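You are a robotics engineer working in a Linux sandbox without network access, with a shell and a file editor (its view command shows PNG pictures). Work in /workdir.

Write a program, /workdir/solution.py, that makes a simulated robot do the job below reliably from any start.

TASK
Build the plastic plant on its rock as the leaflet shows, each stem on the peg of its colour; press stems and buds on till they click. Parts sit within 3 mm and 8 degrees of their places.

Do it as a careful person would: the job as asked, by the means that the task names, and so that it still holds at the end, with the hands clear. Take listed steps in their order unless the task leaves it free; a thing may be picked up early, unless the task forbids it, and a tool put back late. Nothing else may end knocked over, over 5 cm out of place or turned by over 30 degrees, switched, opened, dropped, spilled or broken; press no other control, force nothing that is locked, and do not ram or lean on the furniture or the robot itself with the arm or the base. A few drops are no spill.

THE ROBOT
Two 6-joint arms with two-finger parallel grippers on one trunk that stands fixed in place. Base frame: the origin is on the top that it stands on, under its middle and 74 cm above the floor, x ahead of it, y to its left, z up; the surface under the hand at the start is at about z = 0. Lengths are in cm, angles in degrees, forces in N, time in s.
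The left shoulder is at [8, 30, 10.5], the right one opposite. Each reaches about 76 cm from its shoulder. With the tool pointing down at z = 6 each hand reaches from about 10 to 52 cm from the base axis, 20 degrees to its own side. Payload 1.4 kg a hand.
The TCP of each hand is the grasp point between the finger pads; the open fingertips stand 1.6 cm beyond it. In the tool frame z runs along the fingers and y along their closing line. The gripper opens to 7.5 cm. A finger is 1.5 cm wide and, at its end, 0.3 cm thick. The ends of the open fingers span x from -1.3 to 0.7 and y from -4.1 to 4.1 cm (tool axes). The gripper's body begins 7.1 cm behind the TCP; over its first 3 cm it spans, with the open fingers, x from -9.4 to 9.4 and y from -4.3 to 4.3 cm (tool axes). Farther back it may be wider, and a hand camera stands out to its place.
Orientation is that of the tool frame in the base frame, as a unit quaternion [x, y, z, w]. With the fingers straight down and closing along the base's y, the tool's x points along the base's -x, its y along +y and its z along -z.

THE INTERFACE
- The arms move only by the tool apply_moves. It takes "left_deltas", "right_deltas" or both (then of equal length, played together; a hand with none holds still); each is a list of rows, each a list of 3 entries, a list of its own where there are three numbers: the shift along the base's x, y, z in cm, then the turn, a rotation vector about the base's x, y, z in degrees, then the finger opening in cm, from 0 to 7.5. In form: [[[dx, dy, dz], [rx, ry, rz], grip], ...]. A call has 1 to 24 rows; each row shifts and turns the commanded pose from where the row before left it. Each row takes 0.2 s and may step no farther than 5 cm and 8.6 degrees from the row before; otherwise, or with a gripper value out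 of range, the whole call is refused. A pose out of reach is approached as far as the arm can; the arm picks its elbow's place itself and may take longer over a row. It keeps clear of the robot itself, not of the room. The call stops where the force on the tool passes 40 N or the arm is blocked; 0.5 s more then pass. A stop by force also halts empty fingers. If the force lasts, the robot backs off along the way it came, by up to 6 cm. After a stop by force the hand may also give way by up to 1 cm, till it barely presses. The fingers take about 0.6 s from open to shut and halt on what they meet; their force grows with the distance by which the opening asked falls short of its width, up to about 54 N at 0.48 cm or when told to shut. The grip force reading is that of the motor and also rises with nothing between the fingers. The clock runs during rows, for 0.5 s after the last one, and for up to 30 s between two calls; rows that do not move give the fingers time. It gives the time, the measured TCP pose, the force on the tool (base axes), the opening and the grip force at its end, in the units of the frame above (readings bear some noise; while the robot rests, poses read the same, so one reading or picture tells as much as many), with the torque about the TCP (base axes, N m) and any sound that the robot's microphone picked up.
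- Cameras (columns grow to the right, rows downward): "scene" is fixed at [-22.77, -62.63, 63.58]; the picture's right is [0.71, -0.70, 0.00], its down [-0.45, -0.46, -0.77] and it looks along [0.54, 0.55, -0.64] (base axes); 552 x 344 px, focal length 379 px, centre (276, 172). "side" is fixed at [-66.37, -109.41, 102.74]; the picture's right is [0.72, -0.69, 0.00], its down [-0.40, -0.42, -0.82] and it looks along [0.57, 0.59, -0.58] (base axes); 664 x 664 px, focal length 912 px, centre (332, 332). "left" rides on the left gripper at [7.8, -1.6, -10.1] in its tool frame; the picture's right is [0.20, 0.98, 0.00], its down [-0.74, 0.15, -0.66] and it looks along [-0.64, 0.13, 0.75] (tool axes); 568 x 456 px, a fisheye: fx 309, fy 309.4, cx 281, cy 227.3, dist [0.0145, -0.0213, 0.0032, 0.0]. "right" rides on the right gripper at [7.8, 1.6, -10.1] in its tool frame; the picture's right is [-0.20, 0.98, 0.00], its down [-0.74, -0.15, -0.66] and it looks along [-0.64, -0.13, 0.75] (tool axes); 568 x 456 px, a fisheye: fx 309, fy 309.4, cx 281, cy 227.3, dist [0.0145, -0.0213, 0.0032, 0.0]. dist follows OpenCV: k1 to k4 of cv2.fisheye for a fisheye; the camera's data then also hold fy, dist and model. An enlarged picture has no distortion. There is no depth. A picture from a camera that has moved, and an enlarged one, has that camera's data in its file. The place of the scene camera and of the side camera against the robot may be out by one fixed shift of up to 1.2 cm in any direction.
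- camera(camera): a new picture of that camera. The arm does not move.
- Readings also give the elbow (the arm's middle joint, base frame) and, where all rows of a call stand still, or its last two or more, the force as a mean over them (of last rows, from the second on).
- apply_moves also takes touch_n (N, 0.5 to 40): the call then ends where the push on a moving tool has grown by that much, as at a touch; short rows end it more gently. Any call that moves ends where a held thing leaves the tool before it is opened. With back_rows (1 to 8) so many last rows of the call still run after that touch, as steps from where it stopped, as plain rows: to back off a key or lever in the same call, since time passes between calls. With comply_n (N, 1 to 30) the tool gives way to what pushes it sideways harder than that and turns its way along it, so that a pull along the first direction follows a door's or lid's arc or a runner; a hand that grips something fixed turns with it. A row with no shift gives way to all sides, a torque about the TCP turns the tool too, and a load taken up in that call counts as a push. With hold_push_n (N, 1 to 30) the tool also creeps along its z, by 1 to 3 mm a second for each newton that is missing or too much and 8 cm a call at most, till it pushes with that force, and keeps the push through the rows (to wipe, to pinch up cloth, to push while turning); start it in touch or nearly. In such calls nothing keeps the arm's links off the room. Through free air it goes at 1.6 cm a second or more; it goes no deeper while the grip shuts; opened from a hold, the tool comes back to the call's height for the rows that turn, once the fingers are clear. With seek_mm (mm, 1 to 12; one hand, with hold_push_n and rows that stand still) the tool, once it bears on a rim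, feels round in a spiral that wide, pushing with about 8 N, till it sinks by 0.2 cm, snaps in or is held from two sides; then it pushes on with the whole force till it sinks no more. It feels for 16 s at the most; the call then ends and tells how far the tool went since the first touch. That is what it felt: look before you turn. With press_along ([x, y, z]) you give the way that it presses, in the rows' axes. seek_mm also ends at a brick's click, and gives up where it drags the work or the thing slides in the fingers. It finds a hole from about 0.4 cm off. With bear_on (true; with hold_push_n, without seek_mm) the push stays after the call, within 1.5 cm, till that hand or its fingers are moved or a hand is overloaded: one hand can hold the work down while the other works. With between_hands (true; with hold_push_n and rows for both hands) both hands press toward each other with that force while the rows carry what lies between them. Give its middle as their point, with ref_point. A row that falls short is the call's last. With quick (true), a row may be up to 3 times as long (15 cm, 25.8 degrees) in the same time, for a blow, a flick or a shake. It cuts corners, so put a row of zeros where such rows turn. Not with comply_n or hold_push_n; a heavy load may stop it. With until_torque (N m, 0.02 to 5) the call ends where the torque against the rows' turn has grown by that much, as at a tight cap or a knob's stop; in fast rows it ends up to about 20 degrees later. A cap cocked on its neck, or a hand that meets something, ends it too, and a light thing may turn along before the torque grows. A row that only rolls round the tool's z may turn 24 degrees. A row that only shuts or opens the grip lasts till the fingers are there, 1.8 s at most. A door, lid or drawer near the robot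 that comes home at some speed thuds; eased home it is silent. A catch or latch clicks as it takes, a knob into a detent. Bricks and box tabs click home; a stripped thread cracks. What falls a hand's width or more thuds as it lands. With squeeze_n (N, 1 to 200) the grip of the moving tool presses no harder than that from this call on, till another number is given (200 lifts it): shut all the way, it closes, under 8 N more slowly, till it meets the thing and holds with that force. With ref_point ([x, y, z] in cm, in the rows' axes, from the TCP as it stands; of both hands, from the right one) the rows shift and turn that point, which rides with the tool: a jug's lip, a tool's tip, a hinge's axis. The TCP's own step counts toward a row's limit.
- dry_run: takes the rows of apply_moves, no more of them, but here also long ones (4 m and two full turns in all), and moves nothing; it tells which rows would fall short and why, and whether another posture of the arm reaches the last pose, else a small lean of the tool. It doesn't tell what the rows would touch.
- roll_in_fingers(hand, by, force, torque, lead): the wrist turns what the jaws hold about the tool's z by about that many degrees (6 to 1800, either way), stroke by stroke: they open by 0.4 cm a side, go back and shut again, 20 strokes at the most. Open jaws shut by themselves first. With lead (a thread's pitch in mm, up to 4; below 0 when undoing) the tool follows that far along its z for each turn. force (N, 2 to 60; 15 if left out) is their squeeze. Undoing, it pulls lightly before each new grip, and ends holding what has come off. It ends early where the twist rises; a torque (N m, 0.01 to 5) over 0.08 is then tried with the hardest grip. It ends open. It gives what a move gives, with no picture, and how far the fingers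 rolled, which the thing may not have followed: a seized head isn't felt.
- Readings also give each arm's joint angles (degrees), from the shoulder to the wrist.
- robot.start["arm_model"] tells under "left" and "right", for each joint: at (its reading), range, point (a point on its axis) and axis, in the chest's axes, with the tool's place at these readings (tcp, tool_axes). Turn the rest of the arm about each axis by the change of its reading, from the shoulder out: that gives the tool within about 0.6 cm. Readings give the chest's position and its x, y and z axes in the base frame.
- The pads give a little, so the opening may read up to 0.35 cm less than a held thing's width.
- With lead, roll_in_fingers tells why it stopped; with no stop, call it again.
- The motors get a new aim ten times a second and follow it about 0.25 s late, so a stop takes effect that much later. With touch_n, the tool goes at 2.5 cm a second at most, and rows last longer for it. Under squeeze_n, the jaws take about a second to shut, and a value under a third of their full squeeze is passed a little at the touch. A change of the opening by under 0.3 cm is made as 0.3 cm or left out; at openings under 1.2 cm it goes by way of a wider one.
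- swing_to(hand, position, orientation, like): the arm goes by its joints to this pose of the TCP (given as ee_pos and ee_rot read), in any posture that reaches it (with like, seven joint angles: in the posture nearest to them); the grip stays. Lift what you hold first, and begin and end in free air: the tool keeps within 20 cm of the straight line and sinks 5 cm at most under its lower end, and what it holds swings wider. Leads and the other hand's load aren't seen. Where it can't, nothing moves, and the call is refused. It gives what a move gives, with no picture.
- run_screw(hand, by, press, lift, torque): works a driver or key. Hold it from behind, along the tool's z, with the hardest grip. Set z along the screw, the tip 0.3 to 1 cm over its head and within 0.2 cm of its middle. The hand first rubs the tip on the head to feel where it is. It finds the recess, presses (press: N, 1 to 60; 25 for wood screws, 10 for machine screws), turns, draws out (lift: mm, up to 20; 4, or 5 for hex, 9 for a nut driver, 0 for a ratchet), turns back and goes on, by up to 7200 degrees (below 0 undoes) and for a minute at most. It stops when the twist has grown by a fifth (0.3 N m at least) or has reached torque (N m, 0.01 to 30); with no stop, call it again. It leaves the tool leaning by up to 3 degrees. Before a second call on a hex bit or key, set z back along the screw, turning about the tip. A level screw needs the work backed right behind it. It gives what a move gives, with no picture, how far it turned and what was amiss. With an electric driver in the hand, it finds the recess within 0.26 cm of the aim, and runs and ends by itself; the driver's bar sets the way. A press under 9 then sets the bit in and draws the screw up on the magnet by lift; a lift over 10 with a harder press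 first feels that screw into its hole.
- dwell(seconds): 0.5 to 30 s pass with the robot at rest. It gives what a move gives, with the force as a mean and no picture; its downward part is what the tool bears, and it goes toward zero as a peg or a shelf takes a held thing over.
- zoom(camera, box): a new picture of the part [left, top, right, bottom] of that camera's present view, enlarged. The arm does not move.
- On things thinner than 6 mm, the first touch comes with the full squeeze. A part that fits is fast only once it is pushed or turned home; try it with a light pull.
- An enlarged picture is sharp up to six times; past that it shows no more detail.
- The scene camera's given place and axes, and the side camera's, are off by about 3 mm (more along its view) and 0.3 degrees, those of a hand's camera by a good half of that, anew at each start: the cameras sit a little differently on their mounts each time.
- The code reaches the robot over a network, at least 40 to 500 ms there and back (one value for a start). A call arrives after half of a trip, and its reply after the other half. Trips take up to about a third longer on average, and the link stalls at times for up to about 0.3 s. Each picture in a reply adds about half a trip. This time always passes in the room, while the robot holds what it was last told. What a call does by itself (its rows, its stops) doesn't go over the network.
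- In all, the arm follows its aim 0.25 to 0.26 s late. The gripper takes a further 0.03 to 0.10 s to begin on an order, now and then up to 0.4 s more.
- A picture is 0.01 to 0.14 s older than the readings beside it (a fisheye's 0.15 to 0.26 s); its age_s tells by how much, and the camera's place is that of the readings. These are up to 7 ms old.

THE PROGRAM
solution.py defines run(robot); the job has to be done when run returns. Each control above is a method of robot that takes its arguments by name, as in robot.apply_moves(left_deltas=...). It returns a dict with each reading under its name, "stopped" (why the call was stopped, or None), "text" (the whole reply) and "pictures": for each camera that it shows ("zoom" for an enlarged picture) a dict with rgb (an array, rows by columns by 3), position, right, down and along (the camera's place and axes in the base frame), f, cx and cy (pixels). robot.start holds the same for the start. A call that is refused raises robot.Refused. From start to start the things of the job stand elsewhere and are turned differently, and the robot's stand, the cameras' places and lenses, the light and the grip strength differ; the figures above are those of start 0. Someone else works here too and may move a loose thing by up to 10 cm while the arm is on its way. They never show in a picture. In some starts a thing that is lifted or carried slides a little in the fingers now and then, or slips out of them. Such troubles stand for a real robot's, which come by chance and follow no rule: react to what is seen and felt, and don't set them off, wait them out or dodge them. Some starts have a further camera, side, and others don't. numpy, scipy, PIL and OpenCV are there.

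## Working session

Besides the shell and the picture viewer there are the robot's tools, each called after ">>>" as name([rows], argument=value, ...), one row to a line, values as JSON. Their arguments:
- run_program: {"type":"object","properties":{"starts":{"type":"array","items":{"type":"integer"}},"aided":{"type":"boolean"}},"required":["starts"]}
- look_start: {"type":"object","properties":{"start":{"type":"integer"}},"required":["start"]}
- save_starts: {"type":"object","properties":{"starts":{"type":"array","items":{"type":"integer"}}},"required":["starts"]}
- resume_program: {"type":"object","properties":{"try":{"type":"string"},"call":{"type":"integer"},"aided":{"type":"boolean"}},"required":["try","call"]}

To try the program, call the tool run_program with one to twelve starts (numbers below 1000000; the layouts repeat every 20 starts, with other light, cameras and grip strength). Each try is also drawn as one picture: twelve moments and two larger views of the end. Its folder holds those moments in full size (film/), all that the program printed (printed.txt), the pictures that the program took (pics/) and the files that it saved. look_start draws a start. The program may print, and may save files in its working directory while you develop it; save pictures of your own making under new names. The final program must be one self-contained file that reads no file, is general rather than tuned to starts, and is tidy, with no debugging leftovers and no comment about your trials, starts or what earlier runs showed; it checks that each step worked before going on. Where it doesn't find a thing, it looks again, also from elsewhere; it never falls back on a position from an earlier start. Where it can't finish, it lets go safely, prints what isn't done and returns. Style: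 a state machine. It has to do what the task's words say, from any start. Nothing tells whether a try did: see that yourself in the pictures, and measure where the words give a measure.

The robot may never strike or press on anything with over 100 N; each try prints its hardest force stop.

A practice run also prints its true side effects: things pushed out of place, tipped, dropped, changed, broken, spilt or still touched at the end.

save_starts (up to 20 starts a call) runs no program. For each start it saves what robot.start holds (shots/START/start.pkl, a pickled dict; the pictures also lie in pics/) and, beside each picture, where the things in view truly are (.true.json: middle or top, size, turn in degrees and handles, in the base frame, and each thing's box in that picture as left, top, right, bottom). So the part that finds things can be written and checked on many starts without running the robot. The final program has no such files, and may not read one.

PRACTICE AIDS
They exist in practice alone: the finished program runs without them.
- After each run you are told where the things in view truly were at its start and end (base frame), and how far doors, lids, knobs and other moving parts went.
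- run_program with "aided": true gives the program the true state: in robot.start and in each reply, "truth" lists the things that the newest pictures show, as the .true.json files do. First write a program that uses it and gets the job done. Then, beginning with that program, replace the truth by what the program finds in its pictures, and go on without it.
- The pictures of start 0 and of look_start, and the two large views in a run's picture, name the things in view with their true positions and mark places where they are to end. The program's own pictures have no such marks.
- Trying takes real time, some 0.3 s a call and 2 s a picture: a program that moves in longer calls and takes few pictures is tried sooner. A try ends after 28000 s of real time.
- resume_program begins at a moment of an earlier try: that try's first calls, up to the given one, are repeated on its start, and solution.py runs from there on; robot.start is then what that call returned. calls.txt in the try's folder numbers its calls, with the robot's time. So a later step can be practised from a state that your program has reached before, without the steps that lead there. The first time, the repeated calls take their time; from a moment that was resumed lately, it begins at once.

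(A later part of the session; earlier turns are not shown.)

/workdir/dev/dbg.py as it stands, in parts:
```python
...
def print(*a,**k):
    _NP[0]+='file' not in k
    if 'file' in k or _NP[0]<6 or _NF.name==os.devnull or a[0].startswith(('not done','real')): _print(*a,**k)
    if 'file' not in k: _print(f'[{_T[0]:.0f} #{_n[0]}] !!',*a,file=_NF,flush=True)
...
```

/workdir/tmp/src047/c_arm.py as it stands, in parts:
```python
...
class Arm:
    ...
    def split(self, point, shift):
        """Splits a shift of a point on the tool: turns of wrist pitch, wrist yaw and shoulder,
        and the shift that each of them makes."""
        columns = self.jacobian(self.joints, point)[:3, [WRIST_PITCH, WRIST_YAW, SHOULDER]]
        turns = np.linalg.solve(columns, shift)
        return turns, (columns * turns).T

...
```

```bash
cd /workdir; cp solution.py tmp/final_050.py; rm -rf tmp/src050; cp -r src tmp/src050; sed -n 1,24p solution.py; tail -5 solution.py; cd dev; timeout 300 python3 fake.py 17 | cut -c1-400
```

```text
"""Builds the plastic plant on its rock.

One hand carries a part while the other one watches from the side. Outline models of the parts
are fitted to both hand cameras' pictures, and the part is steered until its hole is over its
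peg or stem. Lengths are in cm, angles in degrees, forces in N.
"""
import heapq
from collections import Counter
from dataclasses import dataclass
from enum import Enum, auto
from functools import lru_cache
from itertools import combinations, islice, product

import cv2
import numpy as np
from scipy.optimize import least_squares
from scipy.spatial import cKDTree
from scipy.spatial.transform import Rotation

# --------------------------------------------------------------------------------------------
# Geometry

UP = np.array([0.0, 0.0, 1.0])
norm = np.linalg.norm
        return State.DONE


def run(robot):
    Job(robot).run()
17 12 s legs [ 0 92 19  3] whR22/-3d27s15 blR22/-3d27s15 H brR22/0d27s15 grL22/-4d30s26 grL22/1d30s30 grL22/-4d30s30 grL22/1d30s30 teL22/-1d30s30 teL22/0d30s30 teL22/-3d30s30 teL22/-4d30s30 reR22/-1d30s30 H reL22/1d30s30 reR22/-2d30s30 yeR22/0d30s30 yeR30/-4d30s30 yeR22/-0d30s30 shift[orange r [ 38.4 -32.3]->[ 34.6 -32.1]] orR58/2d27s15 shift[purple r [ 38.6 -20.3]->[ 33.7 -21.1]] H puR58/4d24s15 
```

>>> run_program(starts=[116,117,118,119,120,121,122,123,124,125,126,127])

```text
start 116: the program ran to its end; ended at 1632 s after 943 calls; force stops 0; side effects: none; picture: runs/050_start116/film.png
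truly, at the start (base frame, cm): cast rock base middle [33.0, 2.0, 1.4], turned -90.0 degrees; broad green leaf ring middle [45.0, 18.8, 1.3], turned 90.0 degrees; feathery teal leaf ring middle [45.0, 26.7, 1.3], turned 113.0 degrees; feathery teal leaf ring middle [36.0, 26.7, 1.3], turned 136.0 degrees; red leaf ring middle [33.7, -22.7, 1.3], turned 159.0 degrees; small yellow leaf ring middle [33.8, -30.7, 1.3], turned -178.0 degrees; broad green leaf ring middle [36.0, 34.6, 1.3], turned 101.0 degrees; broad green leaf ring middle [36.0, 18.8, 1.3], turned 124.0 degrees; feathery teal leaf ring middle [27.0, 34.6, 1.3], turned 147.0 degrees; feathery teal leaf ring middle [27.0, 26.7, 1.3], turned 170.0 degrees; red leaf ring middle [17.3, -31.3, 0.9], turned -13.0 degrees; small yellow leaf ring middle [33.8, -14.7, 1.3], turned -144.0 degrees; broad green leaf ring middle [27.0, 18.8, 1.3], turned 112.0 degrees; red leaf ring middle [26.6, -14.6, 1.3], turned 135.0 degrees; small yellow leaf ring middle [26.7, -22.7, 1.3], turned 158.0 degrees; black plant stem middle [46.0, -30.7, 6.3], turned -90.0 degrees
truly, at the end (base frame, cm): cast rock base middle [33.0, 2.0, 1.4], turned -90.0 degrees; broad green leaf ring middle [33.0, 2.0, 6.3], turned 57.0 degrees; feathery teal leaf ring middle [32.9, 9.0, 8.1], turned 79.0 degrees; feathery teal leaf ring middle [32.9, 9.0, 6.3], turned 116.0 degrees; red leaf ring middle [32.8, -5.0, 6.3], turned -168.0 degrees; small yellow leaf ring middle [33.0, 9.0, 11.7], turned -126.0 degrees; broad green leaf ring middle [32.9, 9.0, 4.5], turned 30.0 degrees; broad green leaf ring middle [32.9, -5.0, 4.5], turned 91.0 degrees; feathery teal leaf ring middle [33.0, 2.0, 8.1], turned 80.0 degrees; feathery teal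 leaf ring middle [32.9, 2.0, 9.9], turned 105.0 degrees; red leaf ring middle [33.1, 2.1, 11.7], turned 10.0 degrees; small yellow leaf ring middle [32.9, -5.0, 8.1], turned -131.0 degrees; broad green leaf ring middle [32.9, 2.0, 4.5], turned 92.0 degrees; red leaf ring middle [32.9, 9.1, 9.9], turned 139.0 degrees; small yellow leaf ring middle [33.0, 2.0, 13.5], turned 169.0 degrees; black plant stem middle [32.9, 9.0, 7.7], turned -29.0 degrees

start 117: the program ran to its end; ended at 2290 s after 1055 calls; force stops 0; side effects: none; picture: runs/050_start117/film.png
truly, at the start (base frame, cm): cast rock base middle [33.0, 2.0, 1.4], turned -90.0 degrees; broad green leaf ring middle [45.0, 18.8, 1.3], turned 90.0 degrees; feathery teal leaf ring middle [45.0, 26.7, 1.3], turned 113.0 degrees; feathery teal leaf ring middle [36.0, 26.7, 1.3], turned 136.0 degrees; red leaf ring middle [33.7, -22.7, 1.3], turned 159.0 degrees; small yellow leaf ring middle [33.8, -30.7, 1.3], turned -178.0 degrees; broad green leaf ring middle [36.0, 34.6, 1.3], turned 101.0 degrees; broad green leaf ring middle [36.0, 18.8, 1.3], turned 124.0 degrees; feathery teal leaf ring middle [27.0, 34.6, 1.3], turned 147.0 degrees; feathery teal leaf ring middle [27.0, 26.7, 1.3], turned 170.0 degrees; red leaf ring middle [26.6, -30.7, 1.3], turned -167.0 degrees; small yellow leaf ring middle [33.8, -14.7, 1.3], turned -144.0 degrees; broad green leaf ring middle [27.0, 18.8, 1.3], turned 112.0 degrees; red leaf ring middle [26.6, -14.6, 1.3], turned 135.0 degrees; small yellow leaf ring middle [26.7, -22.7, 1.3], turned 158.0 degrees; black plant stem middle [46.0, -30.7, 6.3], turned -90.0 degrees
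truly, at the end (base frame, cm): cast rock base middle [32.9, 2.0, 1.4], turned -90.0 degrees; broad green leaf ring middle [32.9, 2.0, 6.3], turned 54.0 degrees; feathery teal leaf ring middle [32.9, 9.0, 8.1], turned 80.0 degrees; feathery teal leaf ring middle [32.9, 9.0, 6.3], turned 116.0 degrees; red leaf ring middle [32.8, -5.0, 6.3], turned -167.0 degrees; small yellow leaf ring middle [32.9, 9.0, 11.7], turned -123.0 degrees; broad green leaf ring middle [33.0, 9.0, 4.5], turned 31.0 degrees; broad green leaf ring middle [32.9, -5.0, 4.5], turned 91.0 degrees; feathery teal leaf ring middle [32.9, 2.1, 8.1], turned 78.0 degrees; feathery teal leaf ring middle [32.9, 2.0, 9.9], turned 104.0 degrees; red leaf ring middle [32.9, 1.9, 11.7], turned -95.0 degrees; small yellow leaf ring middle [32.9, -5.0, 8.1], turned -130.0 degrees; broad green leaf ring middle [32.9, 2.0, 4.5], turned 88.0 degrees; red leaf ring middle [32.8, 9.1, 9.9], turned 140.0 degrees; small yellow leaf ring middle [32.9, 2.0, 13.5], turned -146.0 degrees; black plant stem middle [32.9, 9.0, 7.7], turned -40.0 degrees
approach: the part is not where it was
grasp: the pose is out of reach

start 118: the program ran to its end; ended at 1623 s after 928 calls; force stops 0; side effects: none; picture: runs/050_start118/film.png
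truly, at the start (base frame, cm): cast rock base middle [33.0, 2.0, 1.4], turned -90.0 degrees; broad green leaf ring middle [45.0, 18.8, 1.3], turned 90.0 degrees; feathery teal leaf ring middle [45.0, 26.7, 1.3], turned 113.0 degrees; feathery teal leaf ring middle [36.0, 26.7, 1.3], turned 136.0 degrees; red leaf ring middle [33.7, -22.7, 1.3], turned 159.0 degrees; small yellow leaf ring middle [33.8, -30.7, 1.3], turned -178.0 degrees; broad green leaf ring middle [36.0, 34.6, 1.3], turned 101.0 degrees; broad green leaf ring middle [36.0, 18.8, 1.3], turned 124.0 degrees; feathery teal leaf ring middle [27.0, 34.6, 1.3], turned 147.0 degrees; feathery teal leaf ring middle [27.0, 26.7, 1.3], turned 170.0 degrees; red leaf ring middle [26.6, -30.7, 1.3], turned -167.0 degrees; small yellow leaf ring middle [33.8, -14.7, 1.3], turned -144.0 degrees; broad green leaf ring middle [27.0, 18.8, 1.3], turned 112.0 degrees; red leaf ring middle [26.6, -14.6, 1.3], turned 135.0 degrees; small yellow leaf ring middle [26.7, -22.7, 1.3], turned 158.0 degrees; black plant stem middle [46.0, -30.7, 6.3], turned -90.0 degrees
truly, at the end (base frame, cm): cast rock base middle [33.0, 1.9, 1.4], turned -90.0 degrees; broad green leaf ring middle [33.0, 1.9, 6.3], turned 56.0 degrees; feathery teal leaf ring middle [32.9, 9.0, 8.1], turned 80.0 degrees; feathery teal leaf ring middle [33.0, 9.0, 6.3], turned 116.0 degrees; red leaf ring middle [32.8, -5.1, 6.3], turned -168.0 degrees; small yellow leaf ring middle [33.0, 8.9, 11.7], turned -124.0 degrees; broad green leaf ring middle [33.0, 9.0, 4.5], turned 31.0 degrees; broad green leaf ring middle [32.9, -5.0, 4.5], turned 90.0 degrees; feathery teal leaf ring middle [33.0, 2.0, 8.1], turned 78.0 degrees; feathery teal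 leaf ring middle [32.9, 2.0, 9.9], turned 105.0 degrees; red leaf ring middle [32.9, 1.8, 11.7], turned -95.0 degrees; small yellow leaf ring middle [33.0, -5.1, 8.1], turned -130.0 degrees; broad green leaf ring middle [33.0, 2.0, 4.5], turned 90.0 degrees; red leaf ring middle [32.8, 9.1, 9.9], turned 140.0 degrees; small yellow leaf ring middle [33.0, 2.0, 13.5], turned 170.0 degrees; black plant stem middle [33.0, 9.0, 7.7], turned -28.0 degrees

start 119: the program ran to its end; ended at 2078 s after 1020 calls; force stops 0; side effects: none; picture: runs/050_start119/film.png
truly, at the start (base frame, cm): cast rock base middle [33.0, 2.0, 1.4], turned -90.0 degrees; broad green leaf ring middle [45.0, 18.8, 1.3], turned 90.0 degrees; feathery teal leaf ring middle [45.0, 26.7, 1.3], turned 113.0 degrees; feathery teal leaf ring middle [36.0, 26.7, 1.3], turned 136.0 degrees; red leaf ring middle [33.7, -22.7, 1.3], turned 159.0 degrees; small yellow leaf ring middle [33.8, -30.7, 1.3], turned -178.0 degrees; broad green leaf ring middle [36.0, 34.6, 1.3], turned 101.0 degrees; broad green leaf ring middle [36.0, 18.8, 1.3], turned 124.0 degrees; feathery teal leaf ring middle [27.0, 34.6, 1.3], turned 147.0 degrees; feathery teal leaf ring middle [27.0, 26.7, 1.3], turned 170.0 degrees; red leaf ring middle [30.1, -39.8, 0.9], turned -21.0 degrees; small yellow leaf ring middle [33.8, -14.7, 1.3], turned -144.0 degrees; broad green leaf ring middle [27.0, 18.8, 1.3], turned 112.0 degrees; red leaf ring middle [26.6, -14.6, 1.3], turned 135.0 degrees; small yellow leaf ring middle [26.7, -22.7, 1.3], turned 158.0 degrees; black plant stem middle [46.0, -30.7, 6.3], turned -90.0 degrees
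truly, at the end (base frame, cm): cast rock base middle [33.0, 1.9, 1.4], turned -89.0 degrees; broad green leaf ring middle [33.0, 2.0, 6.3], turned 56.0 degrees; feathery teal leaf ring middle [32.9, 9.0, 8.1], turned 78.0 degrees; feathery teal leaf ring middle [32.9, 9.0, 6.3], turned 114.0 degrees; red leaf ring middle [32.9, -5.1, 6.3], turned -167.0 degrees; small yellow leaf ring middle [32.9, 8.9, 11.7], turned -125.0 degrees; broad green leaf ring middle [32.9, 9.0, 4.5], turned 29.0 degrees; broad green leaf ring middle [33.0, -5.0, 4.5], turned 92.0 degrees; feathery teal leaf ring middle [33.0, 2.0, 8.1], turned 80.0 degrees; feathery teal leaf ring middle [32.9, 2.0, 9.9], turned 105.0 degrees; red leaf ring middle [33.1, 2.1, 11.7], turned 63.0 degrees; small yellow leaf ring middle [33.0, -5.1, 8.1], turned -128.0 degrees; broad green leaf ring middle [33.0, 1.9, 4.5], turned 90.0 degrees; red leaf ring middle [32.8, 9.0, 9.9], turned 137.0 degrees; small yellow leaf ring middle [33.0, 1.9, 13.5], turned -146.0 degrees; black plant stem middle [32.9, 9.0, 7.7], turned -31.0 degrees
approach: the part is not where it was

start 120: the program ran to its end; ended at 1713 s after 1016 calls; force stops 0; side effects: none; picture: runs/050_start120/film.png
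truly, at the start (base frame, cm): cast rock base middle [33.0, -8.0, 1.4], turned -90.0 degrees; broad green leaf ring middle [45.0, 8.8, 1.3], turned 90.0 degrees; feathery teal leaf ring middle [45.0, 16.7, 1.3], turned 113.0 degrees; feathery teal leaf ring middle [36.0, 16.7, 1.3], turned 136.0 degrees; red leaf ring middle [33.7, -32.7, 1.3], turned 159.0 degrees; small yellow leaf ring middle [33.8, -40.7, 1.3], turned -178.0 degrees; broad green leaf ring middle [36.0, 24.6, 1.3], turned 101.0 degrees; broad green leaf ring middle [36.0, 8.8, 1.3], turned 124.0 degrees; feathery teal leaf ring middle [27.0, 24.6, 1.3], turned 147.0 degrees; feathery teal leaf ring middle [27.0, 16.7, 1.3], turned 170.0 degrees; red leaf ring middle [12.4, -42.7, 0.9], turned -158.0 degrees; small yellow leaf ring middle [33.8, -24.7, 1.3], turned -144.0 degrees; broad green leaf ring middle [27.0, 8.8, 1.3], turned 112.0 degrees; red leaf ring middle [26.6, -24.6, 1.3], turned 135.0 degrees; small yellow leaf ring middle [26.7, -32.7, 1.3], turned 158.0 degrees; black plant stem middle [46.0, -40.7, 6.3], turned -90.0 degrees
truly, at the end (base frame, cm): cast rock base middle [33.0, -8.0, 1.4], turned -90.0 degrees; broad green leaf ring middle [33.0, -8.0, 6.3], turned 56.0 degrees; feathery teal leaf ring middle [33.0, -1.1, 8.1], turned 79.0 degrees; feathery teal leaf ring middle [32.9, -1.0, 6.3], turned 111.0 degrees; red leaf ring middle [32.8, -15.1, 6.3], turned -170.0 degrees; small yellow leaf ring middle [33.0, -15.1, 8.1], turned -131.0 degrees; broad green leaf ring middle [33.0, -1.0, 4.5], turned 29.0 degrees; broad green leaf ring middle [33.0, -8.0, 4.5], turned 151.0 degrees; feathery teal leaf ring middle [33.0, -8.1, 9.9], turned 46.0 degrees; feathery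 teal leaf ring middle [33.0, -8.1, 8.1], turned 147.0 degrees; red leaf ring middle [33.1, -8.0, 11.7], turned 9.0 degrees; small yellow leaf ring middle [33.0, -1.0, 11.7], turned -126.0 degrees; broad green leaf ring middle [32.9, -15.0, 4.5], turned 89.0 degrees; red leaf ring middle [32.8, -1.0, 9.9], turned -170.0 degrees; small yellow leaf ring middle [33.0, -8.0, 13.5], turned -144.0 degrees; black plant stem middle [33.0, -1.0, 7.7], turned -25.0 degrees

start 121: the program ran to its end; ended at 1785 s after 1046 calls; force stops 0; side effects: none; picture: runs/050_start121/film.png
truly, at the start (base frame, cm): cast rock base middle [33.3, -7.7, 1.4], turned -90.0 degrees; broad green leaf ring middle [45.4, 9.0, 1.3], turned 90.0 degrees; feathery teal leaf ring middle [45.4, 16.9, 1.3], turned 113.0 degrees; feathery teal leaf ring middle [36.4, 17.0, 1.3], turned 136.0 degrees; red leaf ring middle [33.8, -32.4, 1.3], turned 159.0 degrees; small yellow leaf ring middle [33.9, -40.4, 1.3], turned -178.0 degrees; broad green leaf ring middle [36.4, 24.9, 1.3], turned 101.0 degrees; broad green leaf ring middle [36.4, 9.1, 1.3], turned 124.0 degrees; feathery teal leaf ring middle [27.4, 24.9, 1.3], turned 147.0 degrees; feathery teal leaf ring middle [27.4, 17.0, 1.3], turned 170.0 degrees; red leaf ring middle [21.2, -50.6, 0.9], turned -130.0 degrees; small yellow leaf ring middle [34.0, -24.4, 1.3], turned -144.0 degrees; broad green leaf ring middle [27.4, 9.1, 1.3], turned 112.0 degrees; red leaf ring middle [26.8, -24.3, 1.3], turned 135.0 degrees; small yellow leaf ring middle [26.9, -32.4, 1.3], turned 158.0 degrees; black plant stem middle [46.1, -40.5, 6.3], turned -90.0 degrees
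truly, at the end (base frame, cm): cast rock base middle [33.3, -7.7, 1.4], turned -90.0 degrees; broad green leaf ring middle [33.3, -7.7, 6.3], turned 55.0 degrees; feathery teal leaf ring middle [33.3, -7.7, 8.1], turned 80.0 degrees; feathery teal leaf ring middle [33.3, -0.7, 6.3], turned 115.0 degrees; red leaf ring middle [33.1, -14.8, 6.3], turned -169.0 degrees; small yellow leaf ring middle [33.2, -14.7, 8.1], turned -130.0 degrees; broad green leaf ring middle [33.3, -0.7, 4.5], turned 28.0 degrees; broad green leaf ring middle [33.3, -7.7, 4.5], turned 151.0 degrees; feathery teal leaf ring middle [33.3, -7.7, 9.9], turned 105.0 degrees; feathery teal leaf ring middle [33.3, -0.7, 8.1], turned 140.0 degrees; red leaf ring middle [33.4, -0.7, 9.9], turned -15.0 degrees; small yellow leaf ring middle [33.3, -0.8, 11.7], turned -125.0 degrees; broad green leaf ring middle [33.2, -14.7, 4.5], turned 148.0 degrees; red leaf ring middle [33.2, -7.6, 11.7], turned 165.0 degrees; small yellow leaf ring middle [33.3, -7.7, 13.5], turned -143.0 degrees; black plant stem middle [33.3, -0.7, 7.7], turned -34.0 degrees
carry: the arm was stopped: stopped in row 16 (right hand): the held thing left the tool; the commanded pose is now the measured one

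start 122: the program ran to its end; ended at 1943 s after 1081 calls; force stops 0; side effects: none; picture: runs/050_start122/film.png
truly, at the start (base frame, cm): cast rock base middle [33.0, 2.0, 1.4], turned -90.0 degrees; broad green leaf ring middle [45.0, 18.8, 1.3], turned 90.0 degrees; feathery teal leaf ring middle [45.0, 26.7, 1.3], turned 113.0 degrees; feathery teal leaf ring middle [36.0, 26.7, 1.3], turned 136.0 degrees; red leaf ring middle [33.7, -22.7, 1.3], turned 159.0 degrees; small yellow leaf ring middle [33.8, -30.7, 1.3], turned -178.0 degrees; broad green leaf ring middle [36.0, 34.6, 1.3], turned 101.0 degrees; broad green leaf ring middle [36.0, 18.8, 1.3], turned 124.0 degrees; feathery teal leaf ring middle [27.0, 34.6, 1.3], turned 147.0 degrees; feathery teal leaf ring middle [27.0, 26.7, 1.3], turned 170.0 degrees; red leaf ring middle [15.5, -33.1, 0.9], turned -100.0 degrees; small yellow leaf ring middle [33.8, -14.7, 1.3], turned -144.0 degrees; broad green leaf ring middle [27.0, 18.8, 1.3], turned 112.0 degrees; red leaf ring middle [26.6, -14.6, 1.3], turned 135.0 degrees; small yellow leaf ring middle [26.7, -22.7, 1.3], turned 158.0 degrees; black plant stem middle [46.0, -30.7, 6.3], turned -90.0 degrees
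truly, at the end (base frame, cm): cast rock base middle [33.0, 2.0, 1.4], turned -90.0 degrees; broad green leaf ring middle [33.0, 2.0, 6.3], turned 57.0 degrees; feathery teal leaf ring middle [33.0, 9.0, 8.1], turned 80.0 degrees; feathery teal leaf ring middle [33.0, 9.0, 6.3], turned 115.0 degrees; red leaf ring middle [32.9, -5.1, 6.3], turned -165.0 degrees; small yellow leaf ring middle [33.0, 8.9, 11.7], turned -125.0 degrees; broad green leaf ring middle [33.0, 9.0, 4.5], turned 30.0 degrees; broad green leaf ring middle [33.0, -5.0, 4.5], turned 91.0 degrees; feathery teal leaf ring middle [33.0, 2.0, 8.1], turned 79.0 degrees; feathery teal leaf ring middle [32.9, 2.0, 9.9], turned 162.0 degrees; red leaf ring middle [33.1, 1.8, 11.7], turned -42.0 degrees; small yellow leaf ring middle [33.0, -5.0, 8.1], turned -129.0 degrees; broad green leaf ring middle [33.0, 2.0, 4.5], turned 91.0 degrees; red leaf ring middle [32.9, 9.0, 9.9], turned 138.0 degrees; small yellow leaf ring middle [33.0, 2.0, 13.5], turned -145.0 degrees; black plant stem middle [33.0, 9.0, 7.7], turned -31.0 degrees
grasp: the fingers did not close on the part

start 123: the program ran to its end; ended at 1861 s after 943 calls; force stops 0; side effects: none; picture: runs/050_start123/film.png
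truly, at the start (base frame, cm): cast rock base middle [33.0, 2.0, 1.4], turned -90.0 degrees; broad green leaf ring middle [45.0, 18.8, 1.3], turned 90.0 degrees; feathery teal leaf ring middle [45.0, 26.7, 1.3], turned 113.0 degrees; feathery teal leaf ring middle [36.0, 26.7, 1.3], turned 136.0 degrees; red leaf ring middle [33.7, -22.7, 1.3], turned 159.0 degrees; small yellow leaf ring middle [33.8, -30.7, 1.3], turned -178.0 degrees; broad green leaf ring middle [36.0, 34.6, 1.3], turned 101.0 degrees; broad green leaf ring middle [36.0, 18.8, 1.3], turned 124.0 degrees; feathery teal leaf ring middle [27.0, 34.6, 1.3], turned 147.0 degrees; feathery teal leaf ring middle [27.0, 26.7, 1.3], turned 170.0 degrees; red leaf ring middle [16.2, -30.4, 0.9], turned -34.0 degrees; small yellow leaf ring middle [33.8, -14.7, 1.3], turned -144.0 degrees; broad green leaf ring middle [27.0, 18.8, 1.3], turned 112.0 degrees; red leaf ring middle [26.6, -14.6, 1.3], turned 135.0 degrees; small yellow leaf ring middle [26.7, -22.7, 1.3], turned 158.0 degrees; black plant stem middle [46.0, -30.7, 6.3], turned -90.0 degrees
truly, at the end (base frame, cm): cast rock base middle [33.0, 2.0, 1.4], turned -90.0 degrees; broad green leaf ring middle [32.9, 2.0, 6.3], turned 56.0 degrees; feathery teal leaf ring middle [33.0, 9.0, 8.1], turned 80.0 degrees; feathery teal leaf ring middle [33.0, 9.0, 6.3], turned 116.0 degrees; red leaf ring middle [32.9, -5.0, 6.3], turned -168.0 degrees; small yellow leaf ring middle [33.0, 8.9, 11.7], turned -126.0 degrees; broad green leaf ring middle [33.0, -5.0, 4.5], turned 30.0 degrees; broad green leaf ring middle [33.0, 9.0, 4.5], turned 90.0 degrees; feathery teal leaf ring middle [33.0, 2.0, 8.1], turned 80.0 degrees; feathery teal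 leaf ring middle [32.9, 2.0, 9.9], turned 105.0 degrees; red leaf ring middle [33.1, 1.9, 11.7], turned -43.0 degrees; small yellow leaf ring middle [33.0, -5.1, 8.1], turned -131.0 degrees; broad green leaf ring middle [33.0, 2.0, 4.5], turned 90.0 degrees; red leaf ring middle [32.9, 9.0, 9.9], turned 140.0 degrees; small yellow leaf ring middle [33.0, 1.9, 13.5], turned -147.0 degrees; black plant stem middle [33.0, 9.0, 7.7], turned -27.0 degrees
align: the part sits askew in the fingers

start 124: the program ran to its end; ended at 2006 s after 975 calls; force stops 0; side effects: none; picture: runs/050_start124/film.png
truly, at the start (base frame, cm): cast rock base middle [33.4, 2.4, 1.4], turned -90.0 degrees; broad green leaf ring middle [45.5, 19.1, 1.3], turned 90.0 degrees; feathery teal leaf ring middle [45.5, 27.0, 1.3], turned 113.0 degrees; feathery teal leaf ring middle [36.5, 27.0, 1.3], turned 136.0 degrees; red leaf ring middle [34.0, -22.3, 1.3], turned 159.0 degrees; small yellow leaf ring middle [34.1, -30.3, 1.3], turned -178.0 degrees; broad green leaf ring middle [36.6, 34.9, 1.3], turned 101.0 degrees; broad green leaf ring middle [36.5, 19.1, 1.3], turned 124.0 degrees; feathery teal leaf ring middle [27.6, 35.0, 1.3], turned 147.0 degrees; feathery teal leaf ring middle [27.5, 27.1, 1.3], turned 170.0 degrees; red leaf ring middle [25.3, -39.7, 0.9], turned -156.0 degrees; small yellow leaf ring middle [34.2, -14.3, 1.3], turned -144.0 degrees; broad green leaf ring middle [27.5, 19.2, 1.3], turned 112.0 degrees; red leaf ring middle [27.0, -14.2, 1.3], turned 135.0 degrees; small yellow leaf ring middle [27.0, -22.3, 1.3], turned 158.0 degrees; black plant stem middle [46.3, -30.4, 6.3], turned -90.0 degrees
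truly, at the end (base frame, cm): cast rock base middle [33.4, 2.3, 1.4], turned -90.0 degrees; broad green leaf ring middle [33.4, 2.4, 6.3], turned 59.0 degrees; feathery teal leaf ring middle [33.4, 9.3, 8.1], turned 81.0 degrees; feathery teal leaf ring middle [33.4, 9.4, 6.3], turned 117.0 degrees; red leaf ring middle [33.3, -4.6, 6.3], turned -168.0 degrees; small yellow leaf ring middle [33.4, 9.3, 11.7], turned -126.0 degrees; broad green leaf ring middle [33.4, -4.7, 4.5], turned 30.0 degrees; broad green leaf ring middle [33.4, 9.4, 4.5], turned 90.0 degrees; feathery teal leaf ring middle [33.4, 2.4, 8.1], turned 80.0 degrees; feathery teal leaf ring middle [33.4, 2.3, 9.9], turned 108.0 degrees; red leaf ring middle [33.5, 2.3, 11.7], turned -43.0 degrees; small yellow leaf ring middle [33.3, -4.7, 8.1], turned -131.0 degrees; broad green leaf ring middle [33.5, 2.4, 4.5], turned 92.0 degrees; red leaf ring middle [33.4, 9.5, 9.9], turned 138.0 degrees; small yellow leaf ring middle [33.4, 2.4, 13.5], turned -148.0 degrees; black plant stem middle [33.5, 9.4, 7.7], turned -31.0 degrees
align: the right hand's camera does not see the part

start 125: the program ran to its end; ended at 1633 s after 943 calls; force stops 0; side effects: none; picture: runs/050_start125/film.png
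truly, at the start (base frame, cm): cast rock base middle [33.0, -8.0, 1.4], turned -90.0 degrees; broad green leaf ring middle [45.0, 8.8, 1.3], turned 90.0 degrees; feathery teal leaf ring middle [45.0, 16.7, 1.3], turned 113.0 degrees; feathery teal leaf ring middle [36.0, 16.7, 1.3], turned 136.0 degrees; red leaf ring middle [33.7, -32.7, 1.3], turned 159.0 degrees; small yellow leaf ring middle [33.8, -40.7, 1.3], turned -178.0 degrees; broad green leaf ring middle [36.0, 24.6, 1.3], turned 101.0 degrees; broad green leaf ring middle [36.0, 8.8, 1.3], turned 124.0 degrees; feathery teal leaf ring middle [27.0, 24.6, 1.3], turned 147.0 degrees; feathery teal leaf ring middle [27.0, 16.7, 1.3], turned 170.0 degrees; red leaf ring middle [11.4, -41.2, 0.9], turned 61.0 degrees; small yellow leaf ring middle [33.8, -24.7, 1.3], turned -144.0 degrees; broad green leaf ring middle [27.0, 8.8, 1.3], turned 112.0 degrees; red leaf ring middle [26.6, -24.6, 1.3], turned 135.0 degrees; small yellow leaf ring middle [26.7, -32.7, 1.3], turned 158.0 degrees; black plant stem middle [46.0, -40.7, 6.3], turned -90.0 degrees
truly, at the end (base frame, cm): cast rock base middle [33.0, -8.0, 1.4], turned -90.0 degrees; broad green leaf ring middle [33.0, -8.0, 6.3], turned 56.0 degrees; feathery teal leaf ring middle [33.0, -8.0, 8.1], turned 81.0 degrees; feathery teal leaf ring middle [33.0, -1.0, 6.3], turned 114.0 degrees; red leaf ring middle [32.9, -15.1, 6.3], turned -166.0 degrees; small yellow leaf ring middle [33.0, -15.0, 8.1], turned -128.0 degrees; broad green leaf ring middle [33.0, -1.0, 4.5], turned 29.0 degrees; broad green leaf ring middle [33.0, -8.1, 4.5], turned 153.0 degrees; feathery teal leaf ring middle [32.9, -8.0, 9.9], turned 47.0 degrees; feathery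 teal leaf ring middle [33.0, -1.0, 8.1], turned 140.0 degrees; red leaf ring middle [32.9, -8.0, 11.7], turned -141.0 degrees; small yellow leaf ring middle [33.0, -1.0, 11.7], turned -125.0 degrees; broad green leaf ring middle [33.0, -15.0, 4.5], turned 91.0 degrees; red leaf ring middle [32.8, -1.1, 9.9], turned -169.0 degrees; small yellow leaf ring middle [33.0, -8.0, 13.5], turned -142.0 degrees; black plant stem middle [33.0, -1.0, 7.7], turned -28.0 degrees

start 126: the program ran to its end; ended at 2141 s after 1100 calls; force stops 0; side effects: none; picture: runs/050_start126/film.png
truly, at the start (base frame, cm): cast rock base middle [33.0, 22.0, 1.4], turned -90.0 degrees; broad green leaf ring middle [45.0, 38.8, 1.3], turned 90.0 degrees; feathery teal leaf ring middle [45.0, 46.7, 1.3], turned 113.0 degrees; feathery teal leaf ring middle [36.0, 46.7, 1.3], turned 136.0 degrees; red leaf ring middle [33.7, -2.7, 1.3], turned 159.0 degrees; small yellow leaf ring middle [33.8, -10.7, 1.3], turned -178.0 degrees; broad green leaf ring middle [36.0, 54.6, 1.3], turned 101.0 degrees; broad green leaf ring middle [36.0, 38.8, 1.3], turned 124.0 degrees; feathery teal leaf ring middle [27.0, 54.6, 1.3], turned 147.0 degrees; feathery teal leaf ring middle [27.0, 46.7, 1.3], turned 170.0 degrees; red leaf ring middle [9.8, -12.0, 0.9], turned 20.0 degrees; small yellow leaf ring middle [33.8, 5.3, 1.3], turned -144.0 degrees; broad green leaf ring middle [27.0, 38.8, 1.3], turned 112.0 degrees; red leaf ring middle [26.6, 5.4, 1.3], turned 135.0 degrees; small yellow leaf ring middle [26.7, -2.7, 1.3], turned 158.0 degrees; black plant stem middle [46.0, -10.7, 6.3], turned -90.0 degrees
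truly, at the end (base frame, cm): cast rock base middle [33.0, 22.1, 1.4], turned -91.0 degrees; broad green leaf ring middle [33.0, 22.0, 6.3], turned 53.0 degrees; feathery teal leaf ring middle [32.9, 22.1, 9.9], turned 44.0 degrees; feathery teal leaf ring middle [32.9, 22.1, 8.1], turned 80.0 degrees; red leaf ring middle [33.0, 29.1, 9.9], turned -171.0 degrees; small yellow leaf ring middle [32.9, 22.1, 13.5], turned -145.0 degrees; broad green leaf ring middle [33.0, 22.1, 4.5], turned 29.0 degrees; broad green leaf ring middle [32.8, 15.1, 4.5], turned 88.0 degrees; feathery teal leaf ring middle [33.1, 29.1, 6.3], turned 112.0 degrees; feathery teal leaf ring middle [33.1, 29.1, 8.1], turned 139.0 degrees; red leaf ring middle [32.8, 22.1, 11.7], turned 161.0 degrees; small yellow leaf ring middle [33.1, 29.1, 11.7], turned -127.0 degrees; broad green leaf ring middle [33.1, 29.1, 4.5], turned 89.0 degrees; red leaf ring middle [32.7, 15.0, 6.3], turned -170.0 degrees; small yellow leaf ring middle [32.8, 15.1, 8.1], turned -177.0 degrees; black plant stem middle [33.1, 29.1, 7.7], turned -54.0 degrees

start 127: the program ran to its end; ended at 1635 s after 989 calls; force stops 0; side effects: none; picture: runs/050_start127/film.png
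truly, at the start (base frame, cm): cast rock base middle [33.0, -3.0, 1.4], turned -90.0 degrees; broad green leaf ring middle [45.0, 13.8, 1.3], turned 90.0 degrees; feathery teal leaf ring middle [45.0, 21.7, 1.3], turned 113.0 degrees; feathery teal leaf ring middle [36.0, 21.7, 1.3], turned 136.0 degrees; red leaf ring middle [33.7, -27.7, 1.3], turned 159.0 degrees; small yellow leaf ring middle [33.8, -35.7, 1.3], turned -178.0 degrees; broad green leaf ring middle [36.0, 29.6, 1.3], turned 101.0 degrees; broad green leaf ring middle [36.0, 13.8, 1.3], turned 124.0 degrees; feathery teal leaf ring middle [27.0, 29.6, 1.3], turned 147.0 degrees; feathery teal leaf ring middle [27.0, 21.7, 1.3], turned 170.0 degrees; red leaf ring middle [26.5, -41.7, 1.0], turned -149.0 degrees; small yellow leaf ring middle [33.8, -19.7, 1.3], turned -144.0 degrees; broad green leaf ring middle [27.0, 13.8, 1.3], turned 112.0 degrees; red leaf ring middle [26.6, -19.6, 1.3], turned 135.0 degrees; small yellow leaf ring middle [26.7, -27.7, 1.3], turned 158.0 degrees; black plant stem middle [46.0, -35.7, 6.3], turned -90.0 degrees
truly, at the end (base frame, cm): cast rock base middle [33.0, -3.0, 1.4], turned -90.0 degrees; broad green leaf ring middle [33.0, -3.0, 6.3], turned 54.0 degrees; feathery teal leaf ring middle [32.9, 4.0, 8.1], turned 77.0 degrees; feathery teal leaf ring middle [33.0, 4.0, 6.3], turned 113.0 degrees; red leaf ring middle [32.8, -10.0, 6.3], turned -166.0 degrees; small yellow leaf ring middle [33.0, 4.0, 11.7], turned -124.0 degrees; broad green leaf ring middle [33.0, -3.0, 4.5], turned 28.0 degrees; broad green leaf ring middle [33.0, 4.0, 4.5], turned 88.0 degrees; feathery teal leaf ring middle [33.0, -3.0, 9.9], turned 44.0 degrees; feathery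 teal leaf ring middle [33.0, -3.0, 8.1], turned 139.0 degrees; red leaf ring middle [33.1, -3.1, 11.7], turned -40.0 degrees; small yellow leaf ring middle [32.9, -10.0, 8.1], turned -128.0 degrees; broad green leaf ring middle [33.0, -10.0, 4.5], turned 92.0 degrees; red leaf ring middle [32.9, 4.1, 9.9], turned 140.0 degrees; small yellow leaf ring middle [33.0, -3.0, 13.5], turned -143.0 degrees; black plant stem middle [33.0, 4.0, 7.7], turned -27.0 degrees
approach: the part is not where it was
```

```bash
cd /workdir; cmp solution.py tmp/final_050.py && echo "solution is the tested build"; for d in runs/050_start*; do echo "$d: $(tr '\n' ';' < $d/printed.txt | cut -c1-220)"; done; ls runs/050_start121 runs/050_start121/film; cat dev/m5.py; cd dev; python3 m5.py 50
```

```text
solution is the tested build
runs/050_start116: 
runs/050_start117: approach: the part is not where it was;grasp: the pose is out of reach;
runs/050_start118: 
runs/050_start119: approach: the part is not where it was;
runs/050_start120: 
runs/050_start121: carry: the arm was stopped: stopped in row 16 (right hand): the held thing left the tool; the commanded pose is now the measured one;
runs/050_start122: grasp: the fingers did not close on the part;
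runs/050_start123: align: the part sits askew in the fingers;
runs/050_start124: align: the right hand's camera does not see the part;
runs/050_start125: 
runs/050_start126: 
runs/050_start127: approach: the part is not where it was;
runs/050_start121:
calls.txt
film
film.png
pics
printed.txt
solution.py

runs/050_start121/film:
00_0s.png
01_44s.png
02_95s.png
03_166s.png
04_259s.png
05_404s.png
06_625s.png
07_774s.png
08_952s.png
09_1177s.png
10_1448s.png
11_1785s.png
import sys,glob,cv2,numpy as np,os
ims=[]
for d in sorted(glob.glob(f'/workdir/runs/{int(sys.argv[1]):03d}_*'),key=lambda r:int(r.split('start')[1])):
    fs=sorted((int(os.path.basename(f).split('_')[0]),f) for f in glob.glob(d+'/pics/*.png'))
    im=cv2.resize(cv2.imread(fs[-1][1]),(300,300),interpolation=cv2.INTER_AREA)
    f=cv2.imread(d+'/film.png'); b=f[600:1000,:640]; 
    cv2.putText(im,d.split('start')[1],(3,20),0,.7,(0,255,255),2); ims.append(im)
while len(ims)%6: ims.append(ims[0]*0)
cv2.imwrite('/workdir/tmp/m.png',np.vstack([np.hstack(ims[i:i+6]) for i in range(0,len(ims),6)]))
```

View /workdir/tmp/m.png

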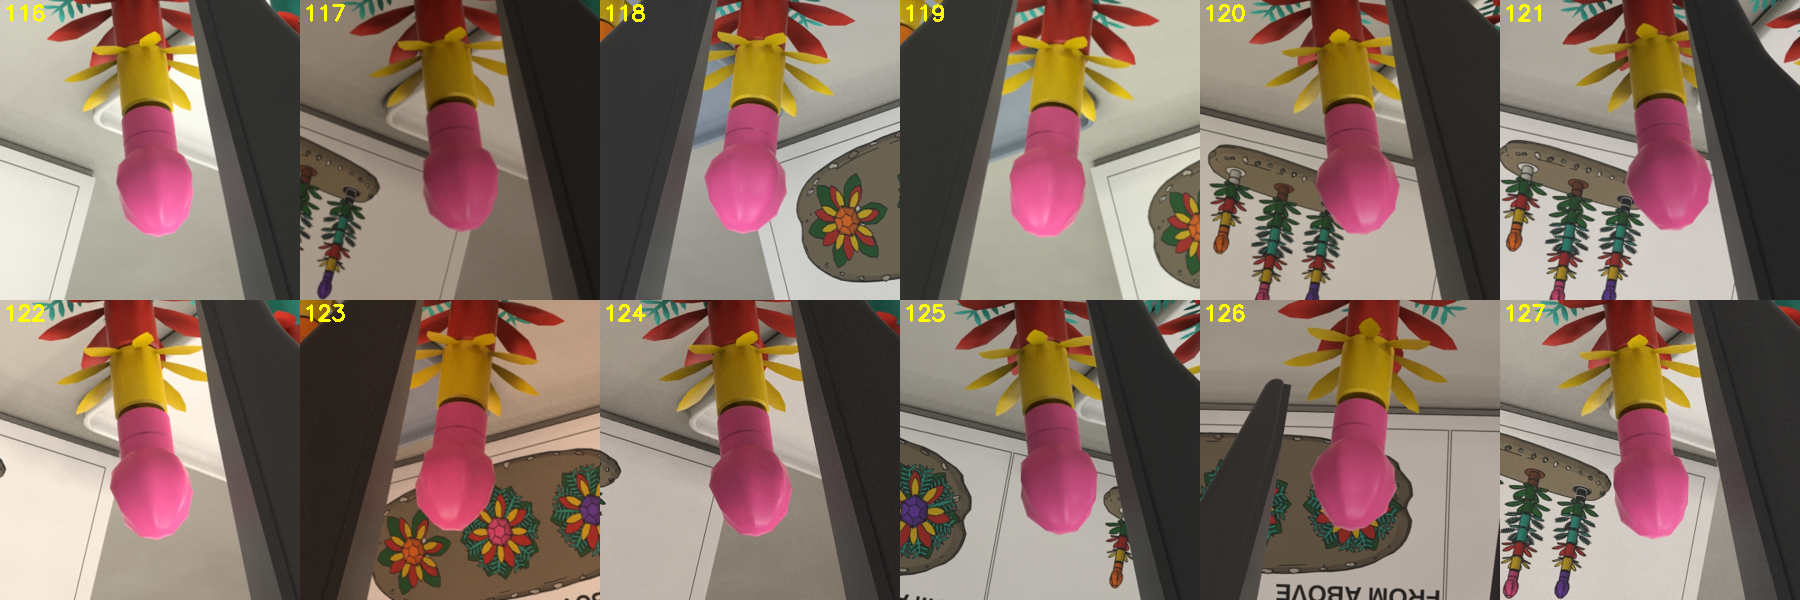

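```bash
cd /workdir; python3 - <<'E'
import glob,cv2,numpy as np,os
ims=[]
for d in sorted(glob.glob('runs/050_start*')):
    f=sorted(glob.glob(d+'/film/*.png'))[-1]; im=cv2.imread(f)
    if not ims: print(im.shape, cv2.imread(d+'/film.png').shape)
    k=480/im.shape[1]; im=cv2.resize(im,None,fx=k,fy=k,interpolation=cv2.INTER_AREA)
    cv2.putText(im,d[-3:],(3,22),0,.7,(0,255,255),2); ims.append(im)
h=max(i.shape[0] for i in ims); ims=[np.pad(i,((0,h-i.shape[0]),(0,0),(0,0))) for i in ims]
cv2.imwrite('tmp/m.png',np.vstack([np.hstack(ims[i:i+4]) for i in range(0,12,4)]))
E
for s in 116 117 118 119 120 121 122 123 124 125 126 127; do echo $s $(grep -c -i "thud" runs/050_start$s/calls.txt) $(grep -i -E "left the tool|stopped" runs/050_start$s/calls.txt | cut -c1-120); done; head -3 runs/050_start121/calls.txt | cut -c1-200
```

```text
(400, 640, 3) (1000, 1280, 3)
116 0
117 0
118 0
119 0
120 0
121 0
122 0
123 0
124 0
125 0
126 0
127 0
1 4.3 s apply_moves
2 5.1 s swing_to
3 9.6 s apply_moves
```

View /workdir/tmp/m.png

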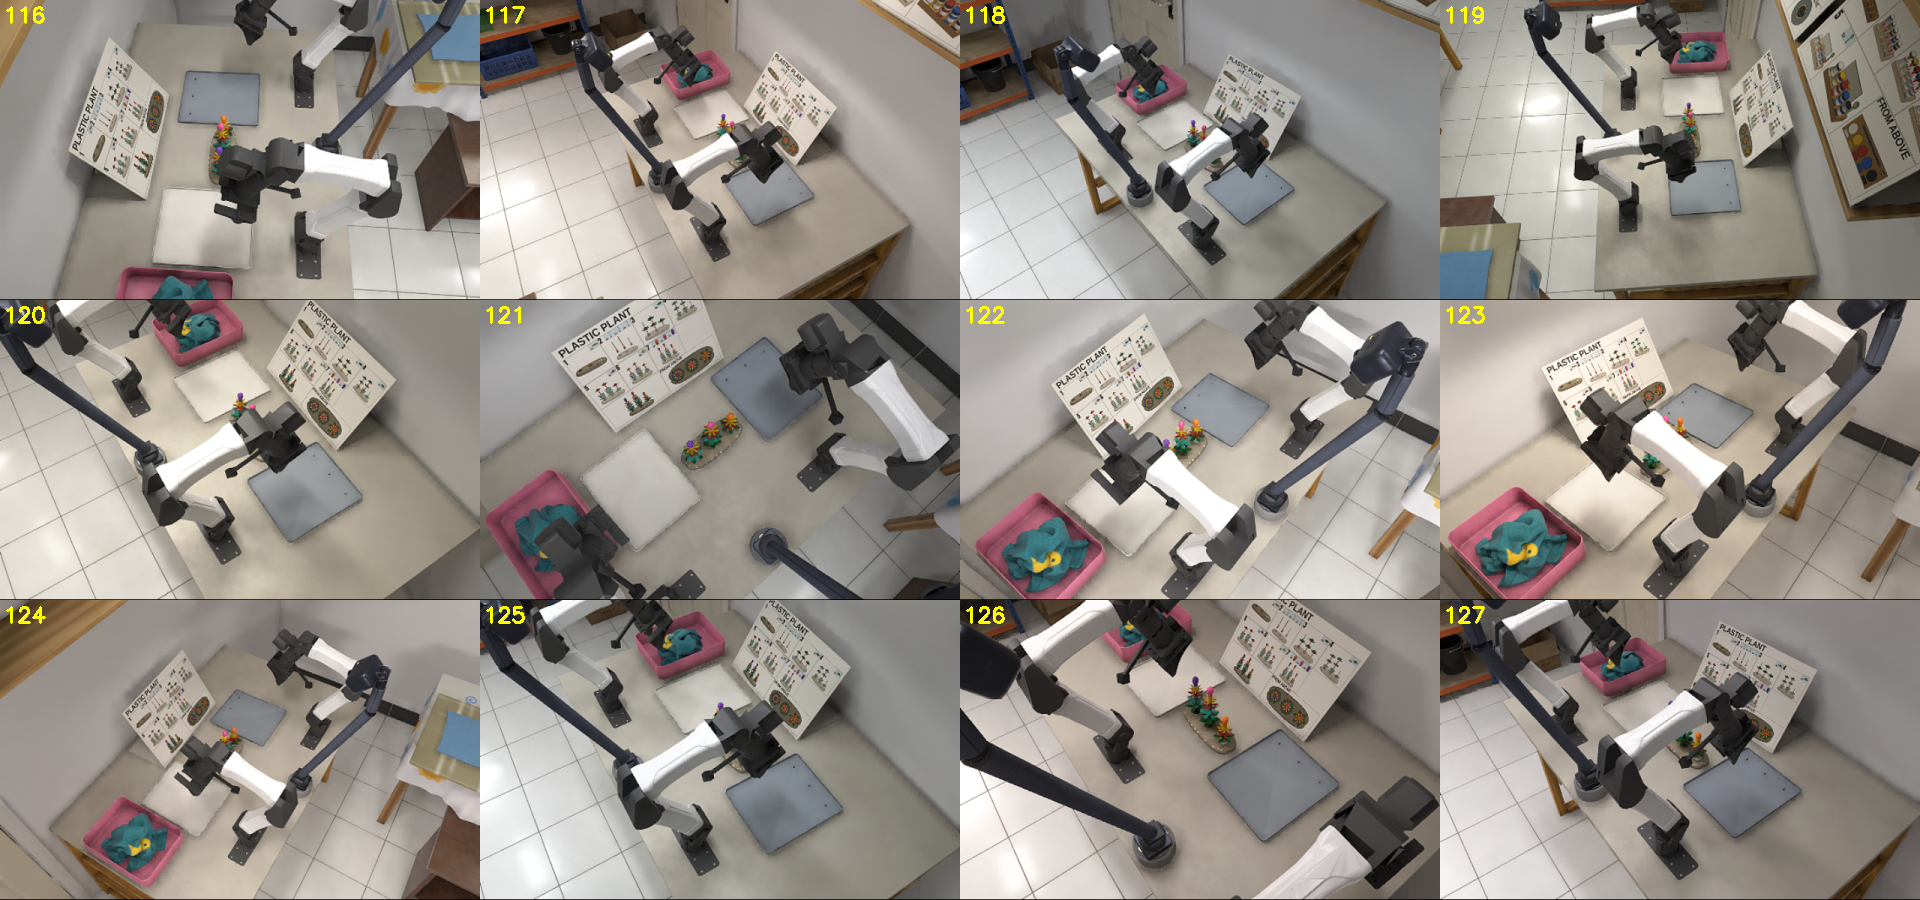

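```bash
cd /workdir; python3 - <<'E'
import glob,cv2,numpy as np,os
rows={'o':[],'p':[]}
for d in sorted(glob.glob('runs/050_start*')):
    fs=sorted((int(os.path.basename(f).split('_')[0]),f) for f in glob.glob(d+'/pics/*.png'))[-75:]
    last={}
    for n,f in fs:
        im=cv2.resize(cv2.imread(f),(150,150),interpolation=cv2.INTER_AREA); h,s,v=cv2.split(cv2.cvtColor(im[30:130,30:120],cv2.COLOR_BGR2HSV))
        if ((h>=7)&(h<=17)&(s>170)&(v>70)).sum()>900: last['o']=f
        if ((h>=122)&(h<=148)&(s>100)).sum()>900: last['p']=f
    for k in rows:
        im=cv2.resize(cv2.imread(last[k]),(260,260),interpolation=cv2.INTER_AREA) if k in last else np.zeros((260,260,3),np.uint8)
        cv2.putText(im,d[-3:],(3,20),0,.6,(0,255,255),2); rows[k].append(im)
ims=rows['o']+rows['p']
cv2.imwrite('tmp/m.png',np.vstack([np.hstack(ims[i:i+6]) for i in range(0,24,6)]))
E
```

```text
(no output)
```

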